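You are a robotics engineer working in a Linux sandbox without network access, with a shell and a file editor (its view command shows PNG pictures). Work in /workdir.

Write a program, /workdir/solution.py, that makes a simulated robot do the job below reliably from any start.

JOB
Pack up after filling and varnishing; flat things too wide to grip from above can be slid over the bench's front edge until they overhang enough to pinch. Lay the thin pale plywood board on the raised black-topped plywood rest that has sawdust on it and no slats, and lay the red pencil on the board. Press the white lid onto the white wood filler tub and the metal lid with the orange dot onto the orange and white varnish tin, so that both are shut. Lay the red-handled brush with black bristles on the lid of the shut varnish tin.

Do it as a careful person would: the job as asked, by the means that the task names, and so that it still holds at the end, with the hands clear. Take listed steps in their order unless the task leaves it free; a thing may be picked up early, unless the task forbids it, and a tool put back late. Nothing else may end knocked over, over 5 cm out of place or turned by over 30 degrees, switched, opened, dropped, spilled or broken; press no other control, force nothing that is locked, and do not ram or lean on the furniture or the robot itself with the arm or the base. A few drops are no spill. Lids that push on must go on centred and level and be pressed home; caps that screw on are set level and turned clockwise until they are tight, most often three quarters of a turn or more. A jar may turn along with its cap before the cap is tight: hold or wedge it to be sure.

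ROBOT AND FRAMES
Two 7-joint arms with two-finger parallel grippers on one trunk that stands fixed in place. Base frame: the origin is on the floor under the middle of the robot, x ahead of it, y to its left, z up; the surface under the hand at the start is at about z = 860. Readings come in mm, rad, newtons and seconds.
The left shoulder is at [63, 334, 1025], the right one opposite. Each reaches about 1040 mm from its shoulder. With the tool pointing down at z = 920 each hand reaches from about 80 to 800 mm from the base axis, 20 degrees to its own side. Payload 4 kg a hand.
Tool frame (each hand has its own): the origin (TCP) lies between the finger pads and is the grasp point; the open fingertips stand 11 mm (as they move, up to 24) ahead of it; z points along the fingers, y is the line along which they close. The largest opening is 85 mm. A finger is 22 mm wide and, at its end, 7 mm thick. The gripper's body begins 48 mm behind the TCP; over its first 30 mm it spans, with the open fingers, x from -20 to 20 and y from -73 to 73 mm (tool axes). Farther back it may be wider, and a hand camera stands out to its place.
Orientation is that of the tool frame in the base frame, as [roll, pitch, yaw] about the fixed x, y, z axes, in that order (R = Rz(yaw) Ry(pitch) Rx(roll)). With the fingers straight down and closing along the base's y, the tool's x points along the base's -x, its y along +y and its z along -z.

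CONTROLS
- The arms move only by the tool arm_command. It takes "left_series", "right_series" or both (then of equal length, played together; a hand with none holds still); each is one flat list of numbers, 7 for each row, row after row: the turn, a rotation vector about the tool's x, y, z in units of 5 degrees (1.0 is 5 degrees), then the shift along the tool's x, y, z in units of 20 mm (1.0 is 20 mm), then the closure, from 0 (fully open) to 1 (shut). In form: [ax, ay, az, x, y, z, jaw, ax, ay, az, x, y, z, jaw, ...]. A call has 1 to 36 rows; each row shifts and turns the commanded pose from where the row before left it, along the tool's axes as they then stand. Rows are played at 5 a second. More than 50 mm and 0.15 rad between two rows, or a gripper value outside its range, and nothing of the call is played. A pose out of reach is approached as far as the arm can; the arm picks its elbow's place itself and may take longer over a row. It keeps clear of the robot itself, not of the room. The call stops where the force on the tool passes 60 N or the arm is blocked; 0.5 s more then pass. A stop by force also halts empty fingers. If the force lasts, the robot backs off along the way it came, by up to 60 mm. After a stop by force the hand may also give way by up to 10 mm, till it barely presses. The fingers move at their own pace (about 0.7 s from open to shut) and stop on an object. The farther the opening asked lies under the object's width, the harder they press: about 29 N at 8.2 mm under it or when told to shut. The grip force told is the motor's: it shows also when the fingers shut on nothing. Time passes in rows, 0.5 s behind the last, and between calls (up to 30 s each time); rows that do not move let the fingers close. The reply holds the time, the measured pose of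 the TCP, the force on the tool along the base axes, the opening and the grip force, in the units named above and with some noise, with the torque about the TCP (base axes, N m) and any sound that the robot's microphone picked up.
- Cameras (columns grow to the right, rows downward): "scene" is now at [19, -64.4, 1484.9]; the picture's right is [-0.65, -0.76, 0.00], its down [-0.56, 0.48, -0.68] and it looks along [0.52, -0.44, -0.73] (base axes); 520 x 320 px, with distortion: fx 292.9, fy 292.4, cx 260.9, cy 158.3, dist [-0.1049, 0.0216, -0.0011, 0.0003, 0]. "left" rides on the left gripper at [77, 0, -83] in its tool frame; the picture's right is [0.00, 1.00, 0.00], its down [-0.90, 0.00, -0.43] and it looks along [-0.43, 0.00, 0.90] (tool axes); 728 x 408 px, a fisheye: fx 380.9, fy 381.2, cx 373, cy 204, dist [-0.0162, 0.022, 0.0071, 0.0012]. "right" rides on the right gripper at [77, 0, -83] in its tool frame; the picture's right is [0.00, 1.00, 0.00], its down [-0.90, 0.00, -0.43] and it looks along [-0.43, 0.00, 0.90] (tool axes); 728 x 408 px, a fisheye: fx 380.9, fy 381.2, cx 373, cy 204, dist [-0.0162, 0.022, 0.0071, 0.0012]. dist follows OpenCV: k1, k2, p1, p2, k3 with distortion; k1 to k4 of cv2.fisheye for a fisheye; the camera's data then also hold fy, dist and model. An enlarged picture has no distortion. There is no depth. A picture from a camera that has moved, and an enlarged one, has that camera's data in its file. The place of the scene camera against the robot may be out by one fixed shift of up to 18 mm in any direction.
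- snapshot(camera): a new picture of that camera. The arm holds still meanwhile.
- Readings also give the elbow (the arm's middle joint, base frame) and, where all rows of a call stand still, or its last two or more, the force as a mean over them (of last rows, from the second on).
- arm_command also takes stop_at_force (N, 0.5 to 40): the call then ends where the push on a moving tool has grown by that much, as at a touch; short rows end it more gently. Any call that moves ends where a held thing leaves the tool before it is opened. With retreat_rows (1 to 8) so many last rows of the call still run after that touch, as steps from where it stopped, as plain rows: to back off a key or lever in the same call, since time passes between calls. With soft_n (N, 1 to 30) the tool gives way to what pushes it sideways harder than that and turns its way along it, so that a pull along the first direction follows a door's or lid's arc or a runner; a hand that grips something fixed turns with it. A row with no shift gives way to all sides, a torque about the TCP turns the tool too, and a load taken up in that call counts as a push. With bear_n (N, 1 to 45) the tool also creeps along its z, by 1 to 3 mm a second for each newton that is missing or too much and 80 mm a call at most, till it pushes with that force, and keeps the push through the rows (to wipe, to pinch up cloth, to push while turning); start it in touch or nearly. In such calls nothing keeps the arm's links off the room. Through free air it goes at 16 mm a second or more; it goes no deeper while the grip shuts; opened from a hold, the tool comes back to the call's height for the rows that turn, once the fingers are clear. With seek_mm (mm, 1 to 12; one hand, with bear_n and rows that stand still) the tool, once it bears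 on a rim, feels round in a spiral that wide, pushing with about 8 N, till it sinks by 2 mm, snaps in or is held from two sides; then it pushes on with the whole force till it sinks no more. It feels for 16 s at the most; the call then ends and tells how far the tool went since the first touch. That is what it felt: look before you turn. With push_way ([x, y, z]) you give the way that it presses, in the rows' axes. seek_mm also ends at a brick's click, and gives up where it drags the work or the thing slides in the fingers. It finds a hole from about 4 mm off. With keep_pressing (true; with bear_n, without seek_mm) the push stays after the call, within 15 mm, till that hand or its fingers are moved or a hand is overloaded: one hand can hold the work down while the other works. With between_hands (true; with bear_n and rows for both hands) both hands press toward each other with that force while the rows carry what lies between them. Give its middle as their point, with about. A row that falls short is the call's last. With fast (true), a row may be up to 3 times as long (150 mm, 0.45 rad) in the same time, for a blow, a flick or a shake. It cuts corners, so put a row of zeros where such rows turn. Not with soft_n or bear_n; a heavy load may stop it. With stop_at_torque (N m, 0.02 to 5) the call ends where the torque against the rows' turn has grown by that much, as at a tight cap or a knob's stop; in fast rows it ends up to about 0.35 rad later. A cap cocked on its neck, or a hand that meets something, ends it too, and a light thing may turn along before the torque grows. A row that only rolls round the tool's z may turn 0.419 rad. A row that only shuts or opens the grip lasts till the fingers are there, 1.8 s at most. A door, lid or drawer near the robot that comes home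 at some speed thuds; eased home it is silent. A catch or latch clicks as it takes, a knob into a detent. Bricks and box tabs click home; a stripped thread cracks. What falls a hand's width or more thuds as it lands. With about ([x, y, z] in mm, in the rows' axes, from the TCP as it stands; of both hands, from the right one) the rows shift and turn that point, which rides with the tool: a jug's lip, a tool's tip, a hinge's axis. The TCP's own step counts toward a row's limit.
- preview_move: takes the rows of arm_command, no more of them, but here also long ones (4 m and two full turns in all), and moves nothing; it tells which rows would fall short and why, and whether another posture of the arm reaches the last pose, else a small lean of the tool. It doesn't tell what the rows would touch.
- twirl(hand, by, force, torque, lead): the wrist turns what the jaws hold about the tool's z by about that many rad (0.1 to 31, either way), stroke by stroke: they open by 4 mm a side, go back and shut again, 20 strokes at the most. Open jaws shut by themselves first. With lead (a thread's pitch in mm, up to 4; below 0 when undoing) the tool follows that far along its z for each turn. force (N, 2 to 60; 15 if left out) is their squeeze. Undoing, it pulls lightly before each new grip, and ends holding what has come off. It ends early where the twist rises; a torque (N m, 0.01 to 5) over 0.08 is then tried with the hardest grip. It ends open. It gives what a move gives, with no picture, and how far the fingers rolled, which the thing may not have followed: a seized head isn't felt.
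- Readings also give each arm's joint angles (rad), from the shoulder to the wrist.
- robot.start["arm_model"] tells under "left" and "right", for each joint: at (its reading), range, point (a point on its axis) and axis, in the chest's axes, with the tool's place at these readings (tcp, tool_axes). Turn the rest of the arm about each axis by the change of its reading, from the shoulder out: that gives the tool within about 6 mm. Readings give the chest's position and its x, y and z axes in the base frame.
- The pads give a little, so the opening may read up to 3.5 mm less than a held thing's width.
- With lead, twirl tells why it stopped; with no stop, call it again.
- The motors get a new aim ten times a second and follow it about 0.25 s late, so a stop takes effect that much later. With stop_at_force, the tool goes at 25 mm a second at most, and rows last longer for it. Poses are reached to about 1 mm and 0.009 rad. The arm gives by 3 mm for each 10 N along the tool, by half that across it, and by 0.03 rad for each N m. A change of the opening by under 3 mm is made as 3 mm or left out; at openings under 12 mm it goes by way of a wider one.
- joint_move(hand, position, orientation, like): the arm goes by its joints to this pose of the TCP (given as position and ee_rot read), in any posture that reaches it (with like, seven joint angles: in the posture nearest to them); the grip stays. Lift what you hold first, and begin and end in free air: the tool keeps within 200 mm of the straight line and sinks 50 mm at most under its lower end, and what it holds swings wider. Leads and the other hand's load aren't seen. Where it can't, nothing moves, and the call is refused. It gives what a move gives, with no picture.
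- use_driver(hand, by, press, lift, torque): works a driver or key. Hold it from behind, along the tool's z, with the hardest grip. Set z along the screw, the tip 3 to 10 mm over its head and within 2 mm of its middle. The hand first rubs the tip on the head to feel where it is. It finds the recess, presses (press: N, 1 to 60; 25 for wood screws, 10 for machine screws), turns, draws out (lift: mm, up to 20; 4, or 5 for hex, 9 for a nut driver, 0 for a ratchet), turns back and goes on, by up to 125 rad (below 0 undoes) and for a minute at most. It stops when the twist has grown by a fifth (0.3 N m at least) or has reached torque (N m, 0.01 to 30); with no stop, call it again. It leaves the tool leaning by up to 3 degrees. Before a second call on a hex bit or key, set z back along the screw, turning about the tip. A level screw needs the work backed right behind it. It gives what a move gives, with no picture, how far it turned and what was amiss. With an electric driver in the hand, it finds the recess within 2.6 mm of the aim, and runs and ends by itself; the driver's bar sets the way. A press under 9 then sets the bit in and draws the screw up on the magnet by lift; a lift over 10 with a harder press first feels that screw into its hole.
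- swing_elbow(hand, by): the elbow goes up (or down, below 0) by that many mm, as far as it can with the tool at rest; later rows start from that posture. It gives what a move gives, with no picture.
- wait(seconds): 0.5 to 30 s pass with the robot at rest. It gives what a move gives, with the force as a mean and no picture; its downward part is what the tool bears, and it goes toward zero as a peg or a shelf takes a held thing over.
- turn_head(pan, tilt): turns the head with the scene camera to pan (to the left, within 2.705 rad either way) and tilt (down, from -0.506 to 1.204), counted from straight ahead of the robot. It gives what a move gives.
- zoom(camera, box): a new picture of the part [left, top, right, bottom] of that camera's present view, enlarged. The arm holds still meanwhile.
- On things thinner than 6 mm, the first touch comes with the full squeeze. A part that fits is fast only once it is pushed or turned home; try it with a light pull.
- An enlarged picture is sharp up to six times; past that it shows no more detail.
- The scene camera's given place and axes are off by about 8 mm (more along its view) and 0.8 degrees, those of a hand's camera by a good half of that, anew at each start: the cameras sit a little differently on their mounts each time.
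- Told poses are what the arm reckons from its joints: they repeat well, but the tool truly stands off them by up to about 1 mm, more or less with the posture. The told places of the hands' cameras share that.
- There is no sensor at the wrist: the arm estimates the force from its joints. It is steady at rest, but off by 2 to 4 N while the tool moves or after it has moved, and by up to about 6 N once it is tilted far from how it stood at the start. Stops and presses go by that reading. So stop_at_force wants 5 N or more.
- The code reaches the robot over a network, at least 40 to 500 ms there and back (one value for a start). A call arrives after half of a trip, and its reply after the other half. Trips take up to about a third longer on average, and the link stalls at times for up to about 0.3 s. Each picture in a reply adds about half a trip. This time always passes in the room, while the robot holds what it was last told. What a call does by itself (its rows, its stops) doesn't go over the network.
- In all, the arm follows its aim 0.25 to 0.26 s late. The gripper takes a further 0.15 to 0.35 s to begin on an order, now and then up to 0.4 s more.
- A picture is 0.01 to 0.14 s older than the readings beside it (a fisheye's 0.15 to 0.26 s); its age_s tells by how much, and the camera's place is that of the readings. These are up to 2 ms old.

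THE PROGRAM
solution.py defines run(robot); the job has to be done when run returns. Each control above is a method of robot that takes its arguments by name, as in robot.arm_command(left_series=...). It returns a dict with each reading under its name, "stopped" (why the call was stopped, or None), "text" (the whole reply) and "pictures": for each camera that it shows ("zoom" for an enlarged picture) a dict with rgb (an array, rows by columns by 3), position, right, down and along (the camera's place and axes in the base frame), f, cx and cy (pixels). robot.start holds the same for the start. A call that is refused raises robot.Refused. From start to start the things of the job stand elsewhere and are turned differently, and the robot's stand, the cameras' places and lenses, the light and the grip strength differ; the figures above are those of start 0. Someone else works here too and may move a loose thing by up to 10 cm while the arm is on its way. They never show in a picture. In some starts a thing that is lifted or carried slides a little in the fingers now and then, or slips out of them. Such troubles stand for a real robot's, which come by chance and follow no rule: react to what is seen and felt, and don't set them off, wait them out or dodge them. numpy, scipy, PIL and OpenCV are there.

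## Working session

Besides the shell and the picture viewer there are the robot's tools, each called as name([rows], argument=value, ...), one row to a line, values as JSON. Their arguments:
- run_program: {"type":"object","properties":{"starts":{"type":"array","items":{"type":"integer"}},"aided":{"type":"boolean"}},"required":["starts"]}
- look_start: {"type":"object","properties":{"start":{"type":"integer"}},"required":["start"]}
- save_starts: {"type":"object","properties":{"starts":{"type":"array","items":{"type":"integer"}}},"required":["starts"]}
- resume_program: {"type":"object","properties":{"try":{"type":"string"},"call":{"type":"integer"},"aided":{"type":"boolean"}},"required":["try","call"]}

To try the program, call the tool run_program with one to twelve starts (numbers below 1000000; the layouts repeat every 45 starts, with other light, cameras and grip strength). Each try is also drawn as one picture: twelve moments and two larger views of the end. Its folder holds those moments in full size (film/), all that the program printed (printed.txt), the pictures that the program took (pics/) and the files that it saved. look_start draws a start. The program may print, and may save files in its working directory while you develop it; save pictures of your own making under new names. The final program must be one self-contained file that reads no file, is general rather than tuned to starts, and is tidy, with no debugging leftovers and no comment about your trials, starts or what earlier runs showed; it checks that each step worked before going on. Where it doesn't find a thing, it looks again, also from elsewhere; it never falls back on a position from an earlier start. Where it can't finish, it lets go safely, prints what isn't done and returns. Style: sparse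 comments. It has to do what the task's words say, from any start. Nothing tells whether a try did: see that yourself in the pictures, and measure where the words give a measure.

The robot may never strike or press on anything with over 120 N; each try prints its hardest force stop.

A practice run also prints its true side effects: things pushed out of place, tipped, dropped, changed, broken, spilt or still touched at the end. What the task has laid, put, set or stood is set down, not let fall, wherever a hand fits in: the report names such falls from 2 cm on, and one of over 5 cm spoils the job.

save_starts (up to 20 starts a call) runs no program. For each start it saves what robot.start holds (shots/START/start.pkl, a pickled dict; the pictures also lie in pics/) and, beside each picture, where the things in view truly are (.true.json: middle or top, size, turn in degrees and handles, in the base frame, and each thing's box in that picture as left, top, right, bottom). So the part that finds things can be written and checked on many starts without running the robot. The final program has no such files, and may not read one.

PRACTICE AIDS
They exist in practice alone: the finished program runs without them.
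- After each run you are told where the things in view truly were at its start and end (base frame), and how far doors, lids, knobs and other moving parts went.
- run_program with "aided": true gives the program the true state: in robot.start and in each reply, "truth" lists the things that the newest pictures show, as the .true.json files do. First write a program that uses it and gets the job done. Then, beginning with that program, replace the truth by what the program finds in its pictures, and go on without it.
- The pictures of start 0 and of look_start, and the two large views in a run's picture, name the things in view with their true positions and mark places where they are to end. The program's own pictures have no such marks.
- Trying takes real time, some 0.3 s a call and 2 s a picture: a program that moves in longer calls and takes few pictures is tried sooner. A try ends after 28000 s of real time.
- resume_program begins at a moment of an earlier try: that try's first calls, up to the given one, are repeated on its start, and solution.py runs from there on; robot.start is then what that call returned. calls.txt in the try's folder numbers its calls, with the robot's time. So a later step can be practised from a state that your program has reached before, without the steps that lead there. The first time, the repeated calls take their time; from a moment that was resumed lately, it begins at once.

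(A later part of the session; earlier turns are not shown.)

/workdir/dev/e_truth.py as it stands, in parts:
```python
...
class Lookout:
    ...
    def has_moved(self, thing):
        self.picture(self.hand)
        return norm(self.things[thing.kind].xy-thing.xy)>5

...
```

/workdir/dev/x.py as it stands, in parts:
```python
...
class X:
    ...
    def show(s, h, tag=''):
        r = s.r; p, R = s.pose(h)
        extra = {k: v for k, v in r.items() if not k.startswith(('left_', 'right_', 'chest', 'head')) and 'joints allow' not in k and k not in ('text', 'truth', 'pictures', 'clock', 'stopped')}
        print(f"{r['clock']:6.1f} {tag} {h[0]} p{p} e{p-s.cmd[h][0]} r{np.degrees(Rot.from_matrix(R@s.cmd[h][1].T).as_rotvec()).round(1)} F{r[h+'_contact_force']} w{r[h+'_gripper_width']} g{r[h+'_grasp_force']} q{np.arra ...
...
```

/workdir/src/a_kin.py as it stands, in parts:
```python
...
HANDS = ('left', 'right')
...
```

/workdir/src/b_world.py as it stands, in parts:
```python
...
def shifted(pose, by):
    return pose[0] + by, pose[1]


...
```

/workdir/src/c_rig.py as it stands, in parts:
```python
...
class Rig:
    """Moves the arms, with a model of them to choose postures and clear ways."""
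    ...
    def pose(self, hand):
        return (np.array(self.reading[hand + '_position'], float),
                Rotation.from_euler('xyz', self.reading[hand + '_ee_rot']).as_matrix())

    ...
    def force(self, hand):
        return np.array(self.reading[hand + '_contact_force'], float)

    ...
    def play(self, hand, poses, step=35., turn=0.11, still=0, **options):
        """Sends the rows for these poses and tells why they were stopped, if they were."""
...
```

run_program(starts=[2,3,6], aided=true)

```text
start 2: the program ran to its end; ended at 834 s after 378 calls; force stops 1, the hardest at 60 N; side effects: none; picture: runs/013_start2/film.png
truly, at the start (base frame, mm): plywood shim middle [554.0, 12.0, 864.0], turned -90.0 degrees; left plywood rest top [460.0, 280.0, 970.0], turned -90.0 degrees; wood filler tub middle [674.0, -178.0, 917.0], turned 151.0 degrees; wood varnish tin middle [725.0, -451.0, 918.0], turned -169.0 degrees; glue brush middle [711.0, -308.0, 867.0], turned 167.0 degrees; lid middle [410.0, -320.0, 862.0], turned -90.0 degrees; pencil middle [550.0, -263.0, 864.0], turned -90.0 degrees; spare clamp pad middle [575.0, 137.0, 974.0], turned -65.0 degrees; rough cut pine slat middle [484.0, -704.0, 1020.0], turned -90.0 degrees; rough cut pine slat middle [443.0, -708.0, 1020.0], turned -90.0 degrees; sanded pine slat middle [413.0, -702.0, 1000.0], turned -90.0 degrees; rough cut pine slat middle [526.0, -704.0, 1020.0], turned -90.0 degrees; sanded pine slat middle [455.0, -711.0, 1000.0], turned -90.0 degrees; sanded pine slat middle [467.0, -702.0, 980.0], turned -90.0 degrees; sanded pine slat middle [425.0, -706.0, 980.0], turned -90.0 degrees; sanded pine slat middle [496.0, -712.0, 1000.0], turned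 -90.0 degrees
truly, at the end (base frame, mm): plywood shim middle [414.0, 255.0, 974.0], turned -58.0 degrees; left plywood rest top [460.0, 280.0, 970.0], turned -90.0 degrees; wood filler tub middle [677.0, -178.0, 917.0], turned 151.0 degrees; wood varnish tin middle [727.0, -452.0, 918.0], turned -170.0 degrees; glue brush middle [730.0, -453.0, 987.0], turned 155.0 degrees; lid middle [727.0, -452.0, 979.0], turned -105.0 degrees; pencil middle [415.0, 256.0, 983.0], turned -147.0 degrees; filler tub lid middle [677.0, -178.0, 972.0], turned -76.0 degrees; rough cut pine slat middle [526.0, -704.0, 1020.0], turned -90.0 degrees; sanded pine slat middle [550.0, -705.0, 980.0], turned -90.0 degrees; sanded pine slat middle [538.0, -715.0, 1000.0], turned -90.0 degrees; rough cut pine slat middle [484.0, -704.0, 1020.0], turned -90.0 degrees; sanded pine slat middle [508.0, -703.0, 980.0], turned -90.0 degrees; sanded pine slat middle [496.0, -712.0, 1000.0], turned -90.0 degrees; steel lacing needle middle [679.0, -668.0, 863.0], turned 90.0 degrees; sanded pine slat middle [467.0, -702.0, 980.0], turned -90.0 degrees
truly, parts that move: toolbox latch turns from 0 (shut) to 100 (open) degrees: 0 at the start, 0 to 0 on the way, 0 at the end; toolbox handle turns from 0 (shut) to 90 (open) degrees: -0 at the start, -0 to -0 on the way, -0 at the end; white spray bottle trigger turns from 0 (shut) to 22 (open) degrees: -0 at the start, -0 to -0 on the way, -0 at the end; blue spray bottle trigger turns from 0 (shut) to 22 (open) degrees: -0 at the start, -0 to -0 on the way, -0 at the end; toolbox lid turns from 0 (shut) to 105 (open) degrees: -0 at the start, -0 to -0 on the way, -0 at the end; bar clamp screw handle turns from -180 (shut) to 1440 (open) degrees: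 0 at the start, 0 to 0 on the way, 0 at the end; bar clamp jaw slides from -10 (shut) to 230 (open) mm: -0.6 at the start, -0.6 to -0.6 on the way, -0.6 at the end; bar clamp jaw slides from -16 (shut) to 227 (open) mm: -0.6 at the start, -0.6 to -0.6 on the way, -0.6 at the end
TROUBLE board Trouble stopped (right hand): the force on the tool passed its limit at 60 N (the readings are from after the stop); the commanded pose is now the measured one
TROUBLE brush Slipped it slipped out of the fingers

start 3: the program ran to its end; ended at 698 s after 386 calls; force stops 0; side effects: shelf small paint tin tipped; spilled 724 ml or g; spilled 20 ml, which were soaked up; filler was pushed out of place; shelf small paint tin was pushed out of place; something was spilt; picture: runs/013_start3/film.png
truly, at the start (base frame, mm): plywood shim middle [554.0, 112.0, 864.0], turned -90.0 degrees; left plywood rest top [460.0, 380.0, 970.0], turned -90.0 degrees; wood filler tub middle [710.0, -87.0, 917.0], turned -52.0 degrees; wood varnish tin middle [768.0, -247.0, 918.0], turned -163.0 degrees; glue brush middle [544.0, -302.0, 867.0], turned 81.0 degrees; lid middle [410.0, -220.0, 862.0], turned -90.0 degrees; pencil middle [542.0, -90.0, 864.0], turned 147.0 degrees; alcohol bottle cap middle [660.0, 525.0, 1014.0], turned -55.0 degrees; filler tub lid middle [410.0, -50.0, 865.0], turned -90.0 degrees; toolbox latch middle [663.0, 643.0, 1009.0], turned to 0.0 degrees (shut 0.0, open 100.0); toolbox handle middle [667.0, 708.0, 1072.0], turned to -0.0 degrees (shut 0.0, open 90.0); rubbing alcohol bottle middle [660.0, 525.0, 939.0], turned -55.0 degrees; toolbox lid middle [670.0, 750.0, 1049.0], turned to -0.0 degrees (shut 0.0, open 105.0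); spare clamp pad middle [575.0, 237.0, 974.0], turned -65.0 degrees; blue spray bottle trigger middle [775.0, 570.0, 1056.0], turned to -0.0 degrees (shut 0.0, open 22.0); black toolbox middle [670.0, 750.0, 927.0], turned -4.0 degrees
truly, at the end (base frame, mm): plywood shim middle [456.0, 376.0, 974.0], turned -57.0 degrees; left plywood rest top [460.0, 380.0, 970.0], turned -90.0 degrees; wood filler tub middle [705.0, -24.0, 917.0], turned 28.0 degrees; wood varnish tin middle [736.0, -305.0, 913.0], turned 155.0 degrees; glue brush middle [544.0, -302.0, 867.0], turned 81.0 degrees; lid middle [865.0, -268.0, 862.0], turned -143.0 degrees; pencil middle [456.0, 376.0, 983.0], turned -147.0 degrees; rough cut pine slat middle [484.0, -604.0, 1020.0], turned -90.0 degrees; rough cut pine slat middle [526.0, -604.0, 1020.0], turned -90.0 degrees; rough cut pine slat middle [443.0, -608.0, 1020.0], turned -90.0 degrees; sanded pine slat middle [467.0, -602.0, 980.0], turned -90.0 degrees; sanded pine slat middle [413.0, -602.0, 1000.0], turned -90.0 degrees; sanded pine slat middle [508.0, -603.0, 980.0], turned -90.0 degrees; sanded pine slat middle [455.0, -611.0, 1000.0], turned -90.0 degrees; sanded pine slat middle [496.0, -612.0, 1000.0], turned -90.0 degrees; sanded pine slat middle [425.0, -606.0, 980.0], turned -90.0 degrees
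truly, parts that move: toolbox latch turns from 0 (shut) to 100 (open) degrees: 0 at the start, 0 to 0 on the way, 0 at the end; toolbox handle turns from 0 (shut) to 90 (open) degrees: -0 at the start, -0 to -0 on the way, -0 at the end; toolbox lid turns from 0 (shut) to 105 (open) degrees: -0 at the start, -0 to -0 on the way, -0 at the end; blue spray bottle trigger turns from 0 (shut) to 22 (open) degrees: -0 at the start, -0 to -0 on the way, -0 at the end; bar clamp jaw slides from -16 (shut) to 227 (open) mm: -0.6 at the start, -0.6 to -0.6 on the way, -0.6 at the end; bar clamp screw handle turns from -180 (shut) to 1440 (open) degrees: 0 at the start, 0 to 0 on the way, 0 at the end; bar clamp jaw slides from -10 (shut) to 230 (open) mm: -0.6 at the start, -0.6 to -0.6 on the way, -0.6 at the end
TROUBLE tin OutOfReach no arm reaches there
TROUBLE brush OutOfReach no arm reaches there

start 6: the program ran to its end; ended at 724 s after 377 calls; force stops 0; side effects: none; picture: runs/013_start6/film.png
truly, at the start (base frame, mm): plywood shim middle [654.0, 62.0, 864.0], turned -90.0 degrees; left plywood rest top [560.0, 330.0, 970.0], turned -90.0 degrees; wood filler tub middle [731.0, -106.0, 917.0], turned -105.0 degrees; wood varnish tin middle [809.0, -386.0, 918.0], turned 122.0 degrees; glue brush middle [666.0, -335.0, 867.0], turned -93.0 degrees; lid middle [510.0, -270.0, 862.0], turned -90.0 degrees; pencil middle [640.0, -110.0, 864.0], turned -90.0 degrees; spare clamp pad middle [675.0, 187.0, 974.0], turned -65.0 degrees; filler tub lid middle [510.0, -100.0, 865.0], turned -90.0 degrees
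truly, at the end (base frame, mm): plywood shim middle [559.0, 325.0, 974.0], turned -74.0 degrees; left plywood rest top [560.0, 330.0, 970.0], turned -90.0 degrees; wood filler tub middle [732.0, -106.0, 917.0], turned -105.0 degrees; wood varnish tin middle [811.0, -387.0, 918.0], turned 122.0 degrees; glue brush middle [678.0, -339.0, 867.0], turned -95.0 degrees; lid middle [810.0, -387.0, 979.0], turned -87.0 degrees; pencil middle [560.0, 326.0, 983.0], turned 16.0 degrees; filler tub lid middle [732.0, -107.0, 972.0], turned -95.0 degrees; sanded pine slat middle [650.0, -655.0, 980.0], turned -90.0 degrees; rough cut pine slat middle [626.0, -654.0, 1020.0], turned -90.0 degrees; sanded pine slat middle [608.0, -653.0, 980.0], turned -90.0 degrees; steel lacing needle middle [779.0, -618.0, 863.0], turned 90.0 degrees; vacuum nozzle middle [980.0, -155.0, 887.0], turned -90.0 degrees; rough cut pine slat middle [584.0, -654.0, 1020.0], turned -90.0 degrees; sanded pine slat middle [638.0, -665.0, 1000.0], turned -90.0 degrees; sanded pine slat middle [567.0, -652.0, 980.0], turned -90.0 degrees
truly, parts that move: toolbox latch turns from 0 (shut) to 100 (open) degrees: 0 at the start, 0 to 0 on the way, 0 at the end; toolbox handle turns from 0 (shut) to 90 (open) degrees: -0 at the start, -0 to -0 on the way, -0 at the end; blue spray bottle trigger turns from 0 (shut) to 22 (open) degrees: -0 at the start, -0 to -0 on the way, -0 at the end; white spray bottle trigger turns from 0 (shut) to 22 (open) degrees: -0 at the start, -0 to -0 on the way, -0 at the end; bar clamp jaw slides from -16 (shut) to 227 (open) mm: -0.6 at the start, -0.6 to -0.6 on the way, -0.6 at the end; bar clamp jaw slides from -10 (shut) to 230 (open) mm: -0.6 at the start, -0.6 to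 -0.6 on the way, -0.6 at the end; toolbox lid turns from 0 (shut) to 105 (open) degrees: -0 at the start, -0 to -0 on the way, -0 at the end; bar clamp screw handle turns from -180 (shut) to 1440 (open) degrees: 0 at the start, 0 to 0 on the way, 0 at the end
MOVED pencil pencil
TROUBLE brush Trouble the brush is not between the fingers
```

```bash
cd /workdir && cat > dev/show.sh <<'E'
# show.sh rundir from-pattern lines
grep -v "begin \. \|PIC\|has_moved.*<\|has_moved False\|support_shift\|^>* find\|w 8[45]\.[0-9] *$" /workdir/runs/$1/out.txt | awk "/$2/{f=1} f" | sed 's/the force on the tool changed b/TOUCH/; s/  */ /g' | cut -c1-150 | head -$3
E
sh dev/show.sh 013_start2 lay_board 62; echo ======; sh dev/show.sh 013_start2 lay_brush 40;  echo ======; sh dev/show.sh 013_start3 'shut tub' 150 | awk '/centre_lid/{f=1} f'
```

```text
> lay_board
<<< begin (right cost 0.09 z[ 0.3 0.2 -0.9] q[-2.1 -0.3 -2.5 1.5 -0.3 1. 0.3]) cpu0.0
<< find <board 554.0 12.0 0 z860> cpu0.2
>> pinch_and_set board .
<<<< begin (right cost 0.06 z[ 0.3 0.2 -0.9] q[-2.1 -0.3 -2.5 1.5 -0.3 1. 0.3]) cpu0.0
<<< find <board 554.0 12.0 0 z860> cpu0.2
>>> slide_to_edge <board 554.0 12.0 0 z860> .
>>>> drag [<board 554.0 12.0 0 z860> <board 408.0 12.0 0 z860>]
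 70 139s a r [553.9 12.7 963.2] F [-0.6 -0.8 -1.2] w 50.0 
<<<<< begin (right cost 0.51 z[ 0.2 0.4 -0.9] q[-2.2 -0.6 -2.3 1.5 -1. 1. 1.2]) cpu0.2
 71 140s a r [555. 12.2 906.3] F [-1.8 -1.4 -0.4] w 50.3 
 73 146s a r [555.2 12.6 892.3] F [-2. -0.9 1.1] w 50.3 stop=5.0 TOUCH 
 75 153s a r [409.9 15. 892. ] F [0.9 0.9 9.5] w 51.1 bear=9.0 
 TRUE board 413 13 864 -88 0
 76 155s a r [408.7 13.8 955.9] F [-0.7 -0.3 -0.1] w 50.0 
<<<< begin (right cost 0.10 z[ 0.3 0.3 -0.9] q[-1.1 -0.3 -1.4 1.8 -0.5 1.1 0.5]) cpu0.0
<<< find <board 413.0 13.0 2 z860> cpu0.2
 94 PREVIEW right hand would fall short: row 11, 12 (row 11: the arm would meet the other arm; short by 10.0 mm and 0.0 rad; no clear posture reaches 
 98 215s j r [-255.8 155. 1177.6] F [-0.9 -0.3 -1.1] w 84.7 LIKE [-0.1 -1.3 -1.4 0.9 0. 1.4 2.1] [-0.1 -1.2 -1.8 0.9 0.4 1.5 1.9]
 101 221s a r [245.8 56.5 864.3] F [-1.1 -3.5 -3.3] w 35.5 
<<< begin (right cost 2.04 z[ 0.9 -0.5 0. ] q[-0.9 -1.7 -1.9 1.4 0.1 1.4 2.8]) cpu4.8
 102 223s a r [245.7 56.6 864.4] F [-1. -4. -3.5] w 35.9 
 103 226s a r [284.2 33.7 864.5] F [-1.2 -4.2 -2.6] w 35.5 stop=8.0 
 104 228s a r [284. 34. 864.5] F [-1.1 -4.2 -2.4] w 9.2 
 105 232s a r [ 286.5 210. 1039.9] F [-3.4 -4.4 -4.1] w 9.2 
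 TRUE board 414 256 1039 -58 1
 TRUE board 415 255 1038 -58 1
 107 235s a r [286.3 209.1 994. ] F [ 0. -2.1 -3.2] w 9.2 
 TRUE board 414 255 993 -58 1
 108 240s a r [286.4 209.2 974.4] F [-2.1 -3.8 -1. ] w 8.9 stop=6.0 
 TRUE board 414 255 974 -58 0
 109 243s a r [286.3 209.2 974.4] F [-1.7 -3.6 -2.8] w 18.5 
 TRUE board 414 255 975 -58 0
 110 245s a r [286.3 209.2 974.4] F [-1.6 -3.7 -2.7] w 30.3 
 TRUE board 414 255 974 -58 0
 111 247s a r [245.9 209.5 975.3] F [-2. -3. -2.3] w 30.3 
 112 248s a r [ 241.1 209.8 1034.3] F [-1.9 -1.8 -3.4] w 30.3 
 123 278s j r [ 43.9 -148.3 1992. ] F [-3.9 -7. 0.8] w 31.4 the force on the tool passed it LIKE [-1.5 0. -2.3 0.4 1.8 -0.9 2.6] [-1.3 0.1 -2.2 0.4 1.
!!! begin Trouble stopped (right hand): the force on the tool passed its limit at 60 N (the readings are fro
!! find Trouble stopped (right hand): the force on the tool passed its limit at 60 N (the readings are fro
! lay_board Trouble stopped (right hand): the force on the tool passed its limit at 60 N (the readings are fro
 124 280s a r [ 44. -148.5 1991.2] F [-3. -1.2 -0.5] w 50.0 
 125 282s a r [ 54.3 -166.3 1959. ] F [-1.8 -1.9 -0.3] w 50.0 
> lay_pencil
<<< begin (right cost 0.21 z[ 0.4 0.1 -0.9] q[-1.9 -0.4 -1.7 1.9 -0.7 0.9 0.7]) cpu0.1
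<< find <pencil 550.0 -263.0 -90 z860> cpu0.2
>> pick_and_lay <pencil 550.0 -263.0 -90 z860> . [board]
 136 308s a r [ 549.9 -273.7 961.1] F [-0.4 -0.8 -1.5] w 28.5 
<<< begin (right cost 0.28 z[-0. 0.3 -0.9] q[-0.7 0.8 -1.1 1.5 0.4 1.2 1.2]) cpu0.3
 137 309s a r [ 549.7 -264.8 910.4] F [-0.7 -1.9 0.8] w 28.5 
 139 312s a r [ 549.7 -260.9 891.2] F [-1.2 -1. 0.3] w 28.5 stop=7.0 
 140 314s a r [ 550.1 -261.1 885.8] F [-0.2 -1.5 2.7] w 28.9 stop=5.0 
 141 316s a r [ 550. -261.1 885.9] F [-0.1 -1.4 0.3] w 28.5 
 142 318s a r [ 549.6 -261.1 886.6] F [-0.6 -1.8 1.2] w 7.8 
 TRUE pencil 550 -263 864 -90 1
 143 324s a r [ 417.1 256.9 1036.4] F [ 0.7 -1.3 -1.3] w 7.8 
 TRUE pencil 416 256 1014 -148 1
 TRUE pencil 415 256 1014 -148 1
 145 327s a r [ 416.2 255.7 1020.2] F [ 0.6 -2.2 -1.3] w 7.8 
 TRUE pencil 415 255 998 -148 1
 146 332s a r [ 416.2 256.6 1005.5] F [-0.9 -2.4 -0.2] w 7.8 stop=5.0 TOUCH 
 TRUE pencil 415 256 983 -147 1
======
> lay_brush
<<< begin (right cost 0.06 z[ 0.4 -0.1 -0.9] q[-0.4 0.5 -0.4 1. 0.3 1.2 -0.2]) cpu0.0
<< find <metal lid 727.0 -452.0 -105 z977> cpu0.1
<<< begin (right cost 0.08 z[ 0.4 0. -0.9] q[-0.3 0.5 -0.5 1.4 0.3 0.9 -0.3]) cpu0.0
<< find <brush 711.0 -308.0 167 z860> cpu0.1
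>> pick_and_lay <brush 711.0 -308.0 167 z860> . [metal lid tin]
 342 773s a r [ 712.4 -308.3 959.9] F [-1. -2.6 -1.4] w 44.0 
<<< begin (right cost 0.27 z[ 0.3 -0.1 -0.9] q[-0.1 0.7 -0.4 1.3 0.5 0.9 -0.6]) cpu0.2
 343 775s a r [ 721.9 -310.1 908.8] F [ 0.1 -1.9 -2.8] w 44.0 
 345 778s a r [ 725.1 -310.8 889.8] F [-0.6 -1.8 -2.3] w 44.0 stop=7.0 
 346 780s a r [ 725.3 -311.1 884.5] F [-2. -2.5 0.9] w 44.0 stop=5.0 
 TRUE brush 713 -309 867 167 1
 347 781s a r [ 725.1 -311. 885. ] F [-1.1 -2.1 -2.2] w 44.0 
 348 783s a r [ 725.4 -310.8 886.1] F [-0.8 -2.1 -0.5] w 28.1 
 TRUE brush 713 -308 867 168 1
 349 785s a r [ 725.3 -311.5 956.3] F [-0.8 -0.9 -1.7] w 0.0 the held thing left the tool; t 
 TRUE brush 720 -312 870 164 2
!! pick_and_lay Slipped it slipped out of the fingers
! lay_brush Slipped it slipped out of the fingers
 350 787s a r [ 725.3 -311.5 956.4] F [-1. -1.6 -1.4] w 50.0 
 TRUE brush 727 -312 867 165 1
 351 788s a r [ 711.9 -308.3 993.7] F [-1.7 -1.1 -3.7] w 50.0 
> lay_brush
<<< begin (right cost 0.08 z[ 0.4 -0.1 -0.9] q[-0.4 0.5 -0.4 1. 0.3 1.2 -0.2]) cpu0.0
<< find <metal lid 727.0 -452.0 -105 z977> cpu0.1
<<< begin (right cost 0.07 z[ 0.4 0. -0.9] q[-0.3 0.5 -0.5 1.4 0.3 0.9 -0.2]) cpu0.0
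<< find <brush 727.0 -312.0 165 z860> cpu0.1
>> pick_and_lay <brush 727.0 -312.0 165 z860> . [metal lid tin]
 362 804s a r [ 728.6 -312.4 959.7] F [-0.9 -2.1 -0.7] w 44.0 
<<< begin (right cost 0.27 z[ 0.3 -0.1 -0.9] q[-0.1 0.7 -0.4 1.2 0.5 1. -0.6]) cpu0.2
 363 806s a r [ 738.1 -315. 908.1] F [-0.7 -0.7 -0.8] w 44.0 
 365 808s a r [ 741.7 -316.4 888.7] F [-1.7 -2. -0.9] w 44.0 stop=7.0 
 366 811s a r [ 741.4 -316.1 884.4] F [-0.6 -2.8 2.8] w 44.4 stop=5.0 
 367 812s a r [ 741.2 -316.2 884.9] F [ 0.2 -2.4 0.3] w 44.4 
 368 814s a r [ 741.5 -316.6 886.2] F [ 0.4 -3.6 0.5] w 26.3 
 TRUE brush 727 -313 867 165 1
 369 818s a r [ 747.8 -461.7 1037.2] F [-0.8 -2.1 -2.5] w 21.8 
 TRUE brush 730 -454 1016 155 3
 371 820s a r [ 747.4 -461.6 1021.4] F [-0.8 -3.5 -1.6] w 21.8 
 TRUE brush 729 -453 1000 155 3
======
>> centre_lid <white lid 692.0 -83.0 -90 z961> <tub 710.0 -87.0 -52 z860> 3.5
 251 448s a r [ 617.7 -66.6 1023.5] F [ 0.3 -0.8 0.3] w 43.9 
<<< begin (right cost 0.14 z[ 1. -0.2 -0. ] q[-1.7 -1. -2.2 1.9 -1.3 -0.7 0.1]) cpu0.7
 252 449s a r [618. -67.1 994.4] F [-1.1 -1.9 1.7] w 43.9 
 253 450s a r [617.5 -67.2 969.1] F [ 1.9 -1.6 0.4] w 43.9 stop=7.0 
 254 454s a r [655.3 -74.8 969.7] F [-3.7 -0.4 -0.1] w 43.9 stop=10.0 
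 TRUE tub 711 -88 917 -53 0
 TRUE white lid 712 -88 974 -85 0
 255 456s a r [641.4 -72. 969.1] F [ 0.8 -2.4 0.3] w 43.9 
 TRUE white lid 712 -88 973 -84 0
 256 457s a r [ 640.9 -72.5 1024.6] F [ 0.4 -2.2 0.5] w 43.9 
<<< begin (right cost 0.18 z[ 0.4 0.1 -0.9] q[ 0.1 0.5 -0.4 1. 0.3 1.2 -0.1]) cpu1.3
<< find <white lid 712.0 -88.0 -84 z969> cpu1.4
>> press_lid <white lid 712.0 -88.0 -84 z969> <tub 710.0 -87.0 -52 z860>
 267 476s a r [ 711.2 -88.2 1060.6] F [-1.4 -3.5 -0.7] w 20.4 
<<< begin (right cost 0.44 z[ 0.4 0.2 -0.9] q[ 0.2 0.7 -0.4 1. 0.3 1.1 -0.2]) cpu0.1
 268 477s a r [ 711.7 -88.7 1019.7] F [-0.4 -1.7 -0.9] w 20.4 
 269 482s a r [ 711.9 -88.6 1004.9] F [ 0. -2. 0.3] w 20.4 stop=5.0 TOUCH 
 270 489s a r [ 714.5 -86.9 1004.1] F [-3.6 -4.2 13.2] w 20.4 stop=32.0 HEARD snap 
 TRUE tub 713 -87 917 -53 2
 TRUE white lid 715 -86 973 -84 2
 271 491s a r [ 711.5 -87.8 1059.2] F [ 0.9 -2.2 -2. ] w 20.4 
 TRUE tub 712 -88 917 -53 0
 TRUE white lid 712 -88 972 -84 0
<< press_lid True cpu0.1
> shut tin
<<< begin (right cost 0.07 z[ 0.4 0. -0.9] q[-0.1 0.6 -0.4 0.9 0.3 1.3 -0.1]) cpu0.0
<< find <tin 768.0 -247.0 -163 z860> cpu0.1
>> pinch_and_set metal lid <tin 768.0 -247.0 -163 z860>
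<<<< begin (right cost 0.14 z[ 0.4 0.1 -0.9] q[-0.9 -0.4 -0.8 2.2 -0.6 0.9 0.7]) cpu0.0
<<< find <metal lid 410.0 -220.0 -90 z860> cpu0.1
>>> slide_to_edge <metal lid 410.0 -220.0 -90 z860> <tin 768.0 -247.0 -163 z860>
>>>> drag [<metal lid 410.0 -220.0 -90 z860> <metal lid 342.0 -220.0 -90 z860>]
 283 523s a r [ 420. -219.3 957.4] F [-2.1 -1.3 0.5] w 30.0 
<<<<< begin (right cost 0.07 z[ 0. 0. -1.] q[-0.3 0.4 -0.7 1.8 0.3 1.1 -0.3]) cpu0.1
 284 524s a r [ 419.9 -219.8 901.1] F [ 1. -1.9 2.4] w 30.0 
 286 528s a r [ 420.1 -220.4 887.1] F [ 0.3 -0.7 3. ] w 30.0 stop=5.0 TOUCH 
 288 532s a r [ 354.8 -219. 886.8] F [ 2.4 -1.5 7.2] w 30.4 bear=7.0 
 TRUE metal lid 353 -221 862 -90 0
 289 533s a r [ 352.3 -219.9 954.4] F [ 0.1 -1.8 -2.9] w 30.0 
 TRUE metal lid 352 -221 862 -90 0
<<<< begin (right cost 0.12 z[ 0.4 -0.1 -0.9] q[-0.3 -0.4 -0.8 2.2 0. 0.9 -0.7]) cpu0.0
<<< find <metal lid 352.0 -221.0 -90 z860> cpu0.2
>>> drag [<metal lid 352.0 -221.0 -90 z860> <metal lid 341.0 -221.0 -90 z860>]
 297 543s a r [ 362.3 -220.5 957.2] F [-0.8 -1.8 0.6] w 30.0 
<<<< begin (right cost 0.05 z[ 0. 0. -1.] q[-0.5 0.3 -1. 2. 0.3 1. -0.3]) cpu0.1
 298 544s a r [ 362.1 -219.9 901.2] F [ 0.7 -3. -1. ] w 30.0 
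 300 548s a r [ 361.9 -220.6 887.3] F [ 1.4 -2.3 0.5] w 30.0 stop=5.0 TOUCH 
 302 550s a r [ 353.8 -220. 886.6] F [ 6. -2. 6.5] w 30.0 bear=7.0 
 TRUE metal lid 345 -221 862 -90 0
 303 551s a r [ 351.2 -220.6 954.5] F [ 0. -2.3 -1.7] w 30.0 
<<<< begin (right cost 0.17 z[ 0.2 0.3 -0.9] q[-1.6 0.7 -2.2 2.2 0.5 1. 0.2]) cpu0.0
<<< find <metal lid 345.0 -221.0 -90 z860> cpu0.2
>>> drag [<metal lid 345.0 -221.0 -90 z860> <metal lid 341.0 -221.0 -90 z860>]
 312 564s a r [ 354.7 -220.5 957. ] F [-0.4 -3. 0.4] w 30.0 
<<<< begin (right cost 0.06 z[ 0. 0. -1.] q[-0.7 0.4 -1.4 2. 0.5 1.1 -0.6]) cpu0.1
 313 565s a r [ 355.8 -220.9 901.9] F [ 0.1 -2.4 0.8] w 30.0 
 315 569s a r [ 355.5 -220.8 887.1] F [-0.1 -0.6 0.8] w 30.4 stop=5.0 TOUCH 
 317 571s a r [ 352.9 -220.5 886.8] F [ 3.2 -1.4 6.4] w 30.4 bear=7.0 
 TRUE metal lid 342 -221 862 -90 0
 318 572s a r [ 350.8 -221.3 954.6] F [-0.1 -2.9 -1.1] w 30.0 
<<<< begin (right cost 0.14 z[ 0.2 0.3 -0.9] q[-1.4 0.8 -2.2 2.2 0.7 1.1 -0.1]) cpu0.0
<<< find <metal lid 342.0 -221.0 -90 z860> cpu0.2
 331 598s a r [ 262. -154.4 862. ] F [ 1.6 -3.2 -0.4] w 36.4 
<<< begin (right cost 1.35 z[ 0.6 -0.8 0. ] q[1.6 1.2 0. 1.9 0.7 1.6 1.6]) cpu4.5
 332 599s a r [ 262.2 -155.4 861.9] F [ 1.8 -3.4 -0.7] w 36.4 
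 333 601s a r [ 291.3 -190.3 861.4] F [-1.1 -2.9 -1.1] w 36.4 stop=8.0 
 334 603s a r [ 291.3 -190.2 861.6] F [-1.1 -2.8 -0.5] w 3.6 
 335 609s a r [ 686.2 -227.7 1042.8] F [0.7 0.1 1.4] w 3.6 
 TRUE metal lid 743 -245 1042 -75 0
 TRUE metal lid 742 -245 1042 -75 0
 337 610s a r [ 684.8 -227. 998.8] F [-0.8 -2. 0.7] w 3.6 
 TRUE metal lid 741 -244 998 -75 0
 338 615s a r [ 684.7 -227. 979.3] F [-0.2 -2.3 2.6] w 3.6 stop=6.0 
 TRUE metal lid 741 -244 979 -75 0
 339 616s a r [ 684.6 -226.9 978.1] F [ 1.3 -2. 0.4] w 12.8 
 340 618s a r [ 684.8 -228. 978.2] F [ 1.4 -2.3 -0.5] w 30.0 
 341 620s a r [ 651.5 -204.2 978.4] F [ 1.8 -1.8 -3.1] w 30.0 
 342 621s a r [ 648.2 -201.8 1038.5] F [ 0.7 -2.4 1.2] w 30.0 
<<< begin (right cost 0.18 z[ 0.3 0.3 -0.9] q[-0.3 0.7 -0.7 0.8 0.2 1.4 0.5]) cpu0.1
<< find <metal lid 741.0 -244.0 -75 z977> cpu0.2
```

```bash
cd /workdir && awk '$1==342{f=1} f' runs/013_start3/out.txt | sed 's/  */ /g' | cut -c1-200 | head -40; sed -n '346,362p' runs/013_start3/calls.txt | cut -c1-260; echo; sed -n '94,96p;113,124p' runs/013_start2/calls.txt | cut -c1-260; grep -h PREVIEW runs/013*/out.txt; echo; sh dev/show.sh 013_start6 lay_pencil 30;  sh dev/show.sh 013_start6 lay_brush 30
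```

```text
 342 621s a r [ 648.2 -201.8 1038.5] F [ 0.7 -2.4 1.2] w 30.0 
>> find metal lid
>>> begin . 85.0
 347 631s a r [ 704.7 -277.7 1133.5] F [-0.1 1. -0.9] w 85.2 
<<< begin (right cost 0.18 z[ 0.3 0.3 -0.9] q[-0.3 0.7 -0.7 0.8 0.2 1.4 0.5]) cpu0.1
 348 PIC right
<< find <metal lid 741.0 -244.0 -75 z977> cpu0.2
>> centre_lid <metal lid 741.0 -244.0 -75 z977> <tin 768.0 -247.0 -163 z860> 3.5
>>> begin . 52.5
 354 646s j l [ 368.8 458.7 1539.8] F [ 5. 1.5 -3. ] w 84.8 LIKE [-1.7 -0.7 -0.4 1.3 -0.6 1.1 -0.1] [-0.8 -0.4 -0.7 1.2 0.8 1.2 -1. ]
 361 662s a r [ 669. -235.2 1038.7] F [-0.2 -3.1 -0.6] w 52.4 
<<< begin (right cost 0.50 z[ 0. 0. -1.] q[ 0.1 0.8 -0.3 0.7 0.2 1.7 2.8]) cpu0.5
 362 662s a r [ 668.9 -236.5 1008.4] F [ 0. -1.6 0.1] w 52.4 
 363 664s a r [ 668.9 -236.4 983.3] F [ 1. -1.8 0.6] w 52.4 stop=7.0 
 364 668s a r [ 716.4 -241.5 983.2] F [ 1.2 -2.7 0.3] w 52.4 stop=10.0 
 TRUE tin 776 -176 929 -172 13
 TRUE metal lid 891 -323 907 -140 58
 365 670s a r [ 702.4 -239.9 983.8] F [ 0.8 -3.9 -1.1] w 52.4 
 TRUE tub 711 -71 917 -103 1
 TRUE tin 790 -139 913 151 90
 TRUE metal lid 864 -268 863 -144 1
 TRUE white lid 710 -72 973 -135 1
 366 672s a r [ 702.2 -240.5 1038.9] F [ 1.4 -1.8 -0.4] w 52.4 
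 TRUE tub 717 -39 917 -103 0
 TRUE white lid 717 -39 973 -135 0
>> find metal lid
>>> begin . 85.0
 TRUE tub 704 -38 921 -93 8
 TRUE tin 754 -268 928 151 104
 TRUE white lid 702 -30 976 -125 8
 TRUE tub 705 -24 917 28 0
 TRUE tin 745 -286 914 154 89
 TRUE metal lid 864 -268 863 -143 1
 TRUE white lid 705 -24 972 -4 0
 TRUE tin 744 -288 916 156 87
 370 680s a r [ 730.8 -280.5 1133.2] F [-0.2 0.5 -0.4] w 85.2 
 TRUE tin 736 -305 913 155 90
<<< begin (right cost 0.21 z[ 0.3 0.3 -0.9] q[ 0.2 0.8 1. 0.7 -1. 1.7 1. ]) cpu0.1
 371 PIC right
<< find <metal lid 864.0 -268.0 -143 z860> cpu0.3
346 628.8 s preview_move
347 630.7 s arm_command
348 630.8 s snapshot
349 634.6 s joint_move
350 637.1 s joint_move
351 639.7 s joint_move
352 641.5 s joint_move
353 645.6 s joint_move
354 648.6 s joint_move
355 652.3 s joint_move
356 655.9 s joint_move
357 659.6 s joint_move
358 659.7 s preview_move
359 661.5 s arm_command
360 662.4 s arm_command
361 664.0 s arm_command
362 668.3 s arm_command

94 201.1 s preview_move
95 205.3 s joint_move
96 209.3 s joint_move
113 252.8 s joint_move
114 255.3 s joint_move
115 258.1 s joint_move
116 261.1 s joint_move
117 263.6 s joint_move
118 268.4 s joint_move
119 271.5 s joint_move
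120 274.7 s joint_move
121 277.6 s joint_move
122 280.5 s arm_command
123 282.2 s arm_command
124 282.7 s snapshot
    94 PREVIEW right hand would fall short: row 11, 12 (row 11: the arm would meet the other arm; short by 10.0 mm and 0.0 rad; no clear posture reaches the last pose from here; it does with the tool turned by [0.0,

> lay_pencil
<<< begin (left cost 0.10 z[ 0.3 -0.2 -0.9] q[ 1.2 0.9 1.3 1.2 -1.1 1.3 0.6]) cpu0.0
<< find <pencil 640.0 -110.0 -90 z860> cpu0.2
>> pick_and_lay <pencil 640.0 -110.0 -90 z860> . [board]
 125 231s a l [639.8 -54.1 961.9] F [ 1.4 -0.1 0.2] w 28.3 
<<< begin (left cost 0.71 z[-0. -0.3 -0.9] q[ 0.7 0.9 0.6 0.8 -0.8 1.4 1.4]) cpu0.3
 126 232s a l [640.1 -63.4 909.5] F [0.9 0.3 1.3] w 28.3 
 TRUE pencil 612 -181 864 -92 0
 TRUE pencil 605 -199 864 -92 0
<<< has_moved True cpu0.0
 128 234s a l [640.4 -53.7 962. ] F [ 0.4 -0.6 -0.4] w 28.3 
!! pick_and_lay Moved pencil
! lay_pencil Moved pencil
> lay_pencil
<<< begin (left cost 0.10 z[ 0.1 -0.4 -0.9] q[ 0.8 0.9 0.6 0.8 -0.8 1.4 1. ]) cpu0.0
<< find <pencil 605.0 -199.0 -92 z860> cpu0.1
>> pick_and_lay <pencil 605.0 -199.0 -92 z860> . [board]
 135 246s a l [ 605.9 -172.7 959.2] F [ 0.9 0.4 -0.7] w 27.9 
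<<< begin (left cost 0.36 z[-0. -0.6 -0.8] q[ 0.7 0.9 0.3 0.9 -0.9 1.2 1.4]) cpu0.4
 136 247s a l [ 605.8 -187.5 909. ] F [ 0.9 -0.8 -1.3] w 27.9 
 138 249s a l [ 605.3 -194. 890.9] F [ 1.3 -0.2 -0.2] w 27.9 stop=7.0 
 139 251s a l [ 605.3 -193.9 886.2] F [1.2 0.9 2.1] w 27.9 stop=5.0 
 140 252s a l [ 605.3 -194. 886.2] F [1.4 0.5 1.8] w 27.9 
 141 254s a l [ 604.9 -194.1 886.7] F [0.8 0.2 3.2] w 7.5 
 TRUE pencil 605 -199 864 -92 2
 142 261s a l [ 554.2 324.8 1036.5] F [ 1.8 -1.1 -0.2] w 7.5 
 TRUE pencil 559 326 1014 16 2
 144 262s a l [ 554.7 323.8 1019.9] F [ 1.8 -1.3 0.4] w 7.5 
 TRUE pencil 560 325 997 16 2
 145 267s a l [ 554.4 324.1 1005.4] F [ 1.9 -1.1 1.3] w 7.5 stop=5.0 TOUCH 
> lay_brush
<<< begin (right cost 0.06 z[ 0.4 -0. -0.9] q[-0.2 0.7 -0.3 0.6 0.3 1.4 -0.1]) cpu0.0
<< find <metal lid 810.0 -387.0 -87 z977> cpu0.2
<<< begin (right cost 0.12 z[ 0.4 -0. -0.9] q[-0.7 0.5 -1. 1.6 0.7 0.9 -0.5]) cpu0.0
<< find <brush 666.0 -335.0 -93 z860> cpu0.2
>> pick_and_lay <brush 666.0 -335.0 -93 z860> . [metal lid tin]
 366 709s a r [ 667.6 -312.6 959.9] F [-0.7 -1.7 -1.4] w 44.5 
<<< begin (right cost 0.39 z[-0. -0.3 -0.9] q[ 0.3 0.9 0.3 0.9 0.1 1.5 -1.7]) cpu0.3
 367 710s a r [ 666.4 -322.1 909. ] F [-1.8 0.2 0.3] w 44.5 
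 369 712s a r [ 666.5 -326.1 889.4] F [-0.6 0.2 -0.3] w 44.5 stop=7.0 
 370 715s a r [ 665.8 -326. 884.3] F [-0.9 -1.6 1.3] w 44.5 stop=5.0 TOUCH 
 371 716s a r [ 665.7 -326.2 887.9] F [ 0.2 -0.5 -0.1] w 44.5 
 372 717s a r [ 668.8 -325.3 897.3] F [-1.9 1.9 10.4] w 0.0 
 TRUE brush 669 -339 867 -92 0
 373 720s a r [ 668.9 -325.3 897.5] F [-1.5 0.9 -2.8] w 43.9 
 TRUE brush 678 -339 867 -95 0
 374 721s a r [ 666.8 -312.5 959.6] F [ 0.2 -0.1 -1.6] w 43.9 
!! pick_and_lay Trouble the brush is not between the fingers
! lay_brush Trouble the brush is not between the fingers
 375 722s a r [ 667. -312.7 959.8] F [-0.4 -0.7 -1.1] w 50.1 
 376 724s a r [ 667.8 -298.9 997.5] F [-0.2 0.1 -1.8] w 50.1 
REAL 1069 CPU 62
```

View /workdir/runs/013_start3/film.png

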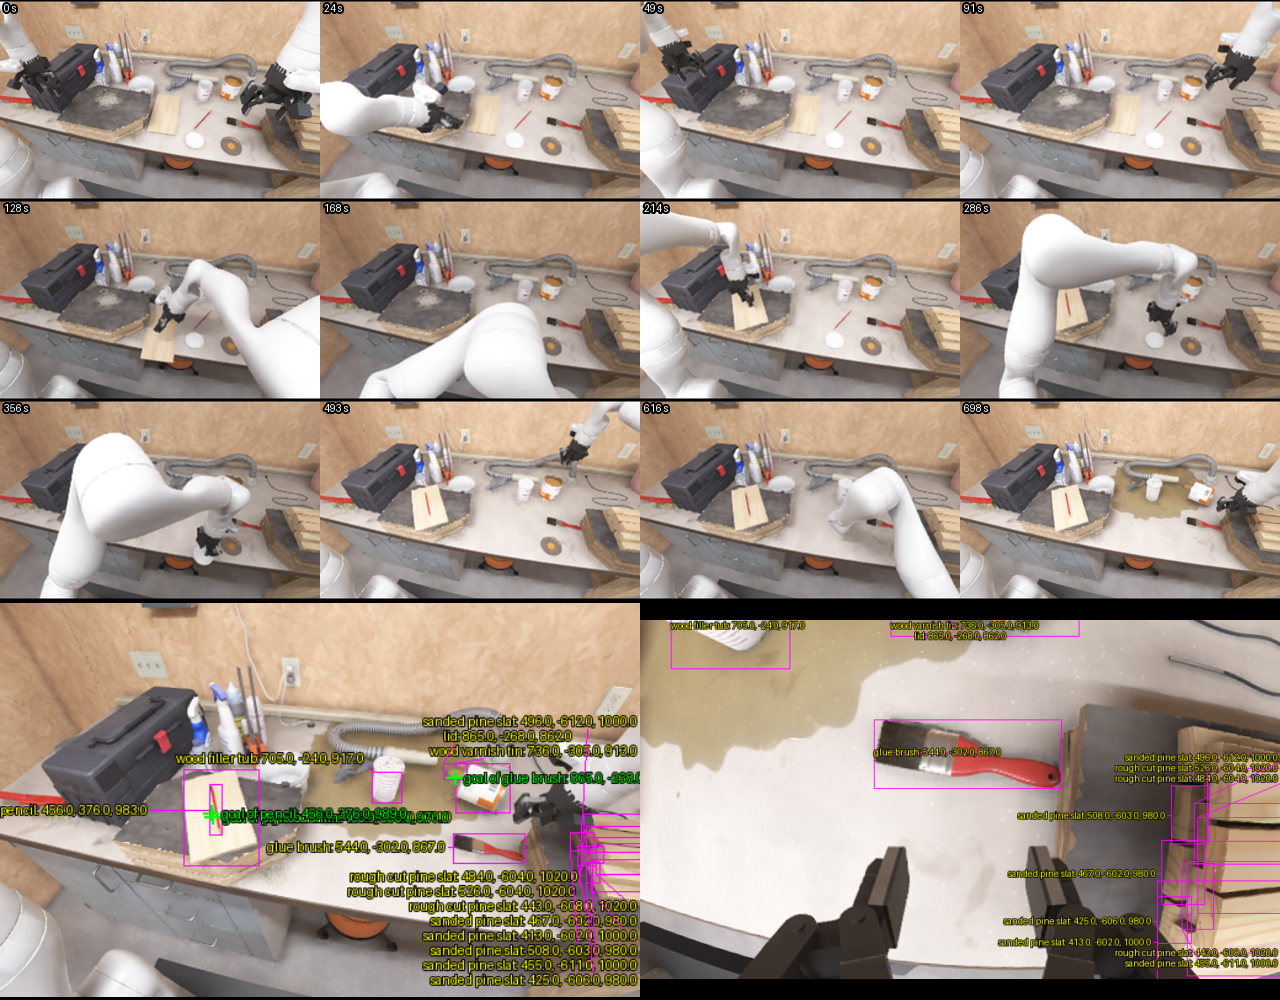

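```bash
cd /workdir && cat dev/x.py | head -70; cat > /tmp/e.py <<'E'

def run(robot):
    rig=Rig.__new__(Rig); rig.robot=robot; rig.reading=robot.start; rig.aim={h:rig.pose(h) for h in HANDS}; rig.opening={'left':85.,'right':52.5}; rig.heard=''
    def show():
        T={t['name']:t for t in rig.reading.get('truth',[])}
        print(round(rig.reading['clock'],1),np.round(rig.pose('right')[0],1),np.round(rig.force('right'),1),[(T[k]['centre'],T[k].get('tilt')) for k in ('wood varnish tin','lid') if k in T],rig.reading['stopped'],rig.heard)
    r=robot.snapshot(camera='right')
    show()
    d=np.array([716.4,-241.5,0])-[668.9,-236.4,0]
    for s in (0.4,0.2,0.1,0.1,0.05,0.05,0.05,0.05):
        rig.play('right',[shifted(rig.aim['right'],d*s)],2.5,stop_at_force=10.); show()
    robot.snapshot(camera='right')
E
cat src/a_kin.py src/b_world.py src/c_rig.py /tmp/e.py > solution.py
```

```text
import numpy as np, time, pickle
from scipy.spatial.transform import Rotation as Rot
np.set_printoptions(precision=2,suppress=True,linewidth=170)
DOWN = np.diag([-1., 1, -1])
def rz(d): return Rot.from_euler('z', d, degrees=True).as_matrix()
def ry(d): return Rot.from_euler('y', d, degrees=True).as_matrix()
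def rx(d): return Rot.from_euler('x', d, degrees=True).as_matrix()
def level(yaw, side):
    # side=+1: camera on the tool's left
    z = np.array([1., 0, 0]); x = np.array([0, side, 0.])
    return rz(yaw)@np.stack([x, np.cross(z, x), z], 1)
class X:
    def __init__(s, robot):
        s.robot = robot; s.r = robot.start; s.log = []
        if 'left_position' not in s.r: s.r = robot.wait(seconds=0.5)
        s.jaw = {h: 1. if s.r[h+'_grasp_force'] > 10 else float(np.clip(1-s.r[h+'_gripper_width']/85, 0, 1)) for h in ('left', 'right')}
        s.cmd = {h: s.pose(h) for h in s.jaw}
    def pose(s, h):
        return np.array(s.r[h+'_position'], float), Rot.from_euler('xyz', s.r[h+'_ee_rot']).as_matrix()
    def show(s, h, tag=''):
        r = s.r; p, R = s.pose(h)
        extra = {k: v for k, v in r.items() if not k.startswith(('left_', 'right_', 'chest', 'head')) and 'joints allow' not in k and k not in ('text', 'truth', 'pictures', 'clock', 'stopped')}
        print(f"{r['clock']:6.1f} {tag} {h[0]} p{p} e{p-s.cmd[h][0]} r{np.degrees(Rot.from_matrix(R@s.cmd[h][1].T).as_rotvec()).round(1)} F{r[h+'_contact_force']} w{r[h+'_gripper_width']} g{r[h+'_grasp_force']} q{np.array(r[h+'_joint angles'])}", r['stopped'] or '', extra or '')
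    def go(s, h, p1=None, R1=None, w=None, d=None, step=40, turn=0.13, hold=0, measured=False, tag='', **kw):
        p, R = s.pose(h) if measured else s.cmd[h]
        p1 = s.cmd[h][0] if p1 is None else np.array(p1, float)
        if d is not None: p1 = p1+d
        R1 = s.cmd[h][1] if R1 is None else R1
        if w is not None: s.jaw[h] = 1-w/85
        rv = Rot.from_matrix(R.T@R1).as_rotvec()
        n = max(1, int(np.ceil(max(np.linalg.norm(p1-p)/step, np.linalg.norm(rv)/turn))))
        out = []
        for i in range(n):
            Ri = R@Rot.from_rotvec(rv*i/n).as_matrix()
            out.append(list(np.degrees(rv/n)/5)+list(Ri.T@(p1-p)/n/20)+[s.jaw[h]])
        out += [[0]*6+[s.jaw[h]]]*hold
        q0 = s.r[h+'_joint angles']
        for i in range(0, len(out), 36):
            s.r = s.robot.arm_command(**{h+'_series': [float(x) for x in np.ravel(out[i:i+36])]}, **kw)
            if s.r['stopped']: break
        s.log.append((h, q0, p1, R1, n, hold, s.r[h+'_joint angles'], s.r['stopped']))
        pickle.dump(s.log, open('log.pkl', 'wb'))
        s.cmd[h] = (p1, R1); s.show(h, tag)
        if s.r['stopped'] or 'bear_n' in kw: s.cmd[h] = s.pose(h)
        return s.r
    def jm(s, h, p, R, like=None):
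        kw = {} if like is None else dict(like=[float(x) for x in like])
        try:
            s.r = s.robot.joint_move(hand=h, position=[float(x) for x in p], orientation=[float(x) for x in Rot.from_matrix(R).as_euler('xyz')], **kw)
        except s.robot.Refused as e:
            print('REFUSED', e); return False
        s.cmd[h] = (np.array(p, float), R); s.show(h, 'JM'); return True
    def snap(s, c):
        r = s.robot.snapshot(camera=c); s.t = r.get('truth'); return r['pictures'][c]
    def true(s, name, cam=None):
        if cam: s.snap(cam); T = s.t
        else: T = s.r.get('truth', [])
        for t in T:
            if t['name'] == name:
                print('   TRUE', name, t['centre'], t.get('yaw'), t.get('tilt'), t.get('foot_top_z')); return np.array(t['centre'])
        print('   TRUE', name, 'not shown')
import sys,os,warnings; warnings.simplefilter('ignore')
sys.path[:0]=['/workdir/dev','/workdir/src']
_c=os.getcwd(); os.chdir('/workdir'); import t3; os.chdir(_c)
sys.stdout=open('out.txt','w',buffering=1)
def best(h,p,R,s=1):
    q=t3.CH[h].postures(np.array(p,float),R,72); m=np.where(t3.clear(h,q,t3.bench(s))>15,np.minimum(t3.CH[h].margin(q),0.4),0)-0.02*np.abs(q[:,[0,2,4]]).sum(1)
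    print('like',q[m.argmax()],m.max()); return q[m.argmax()]
```

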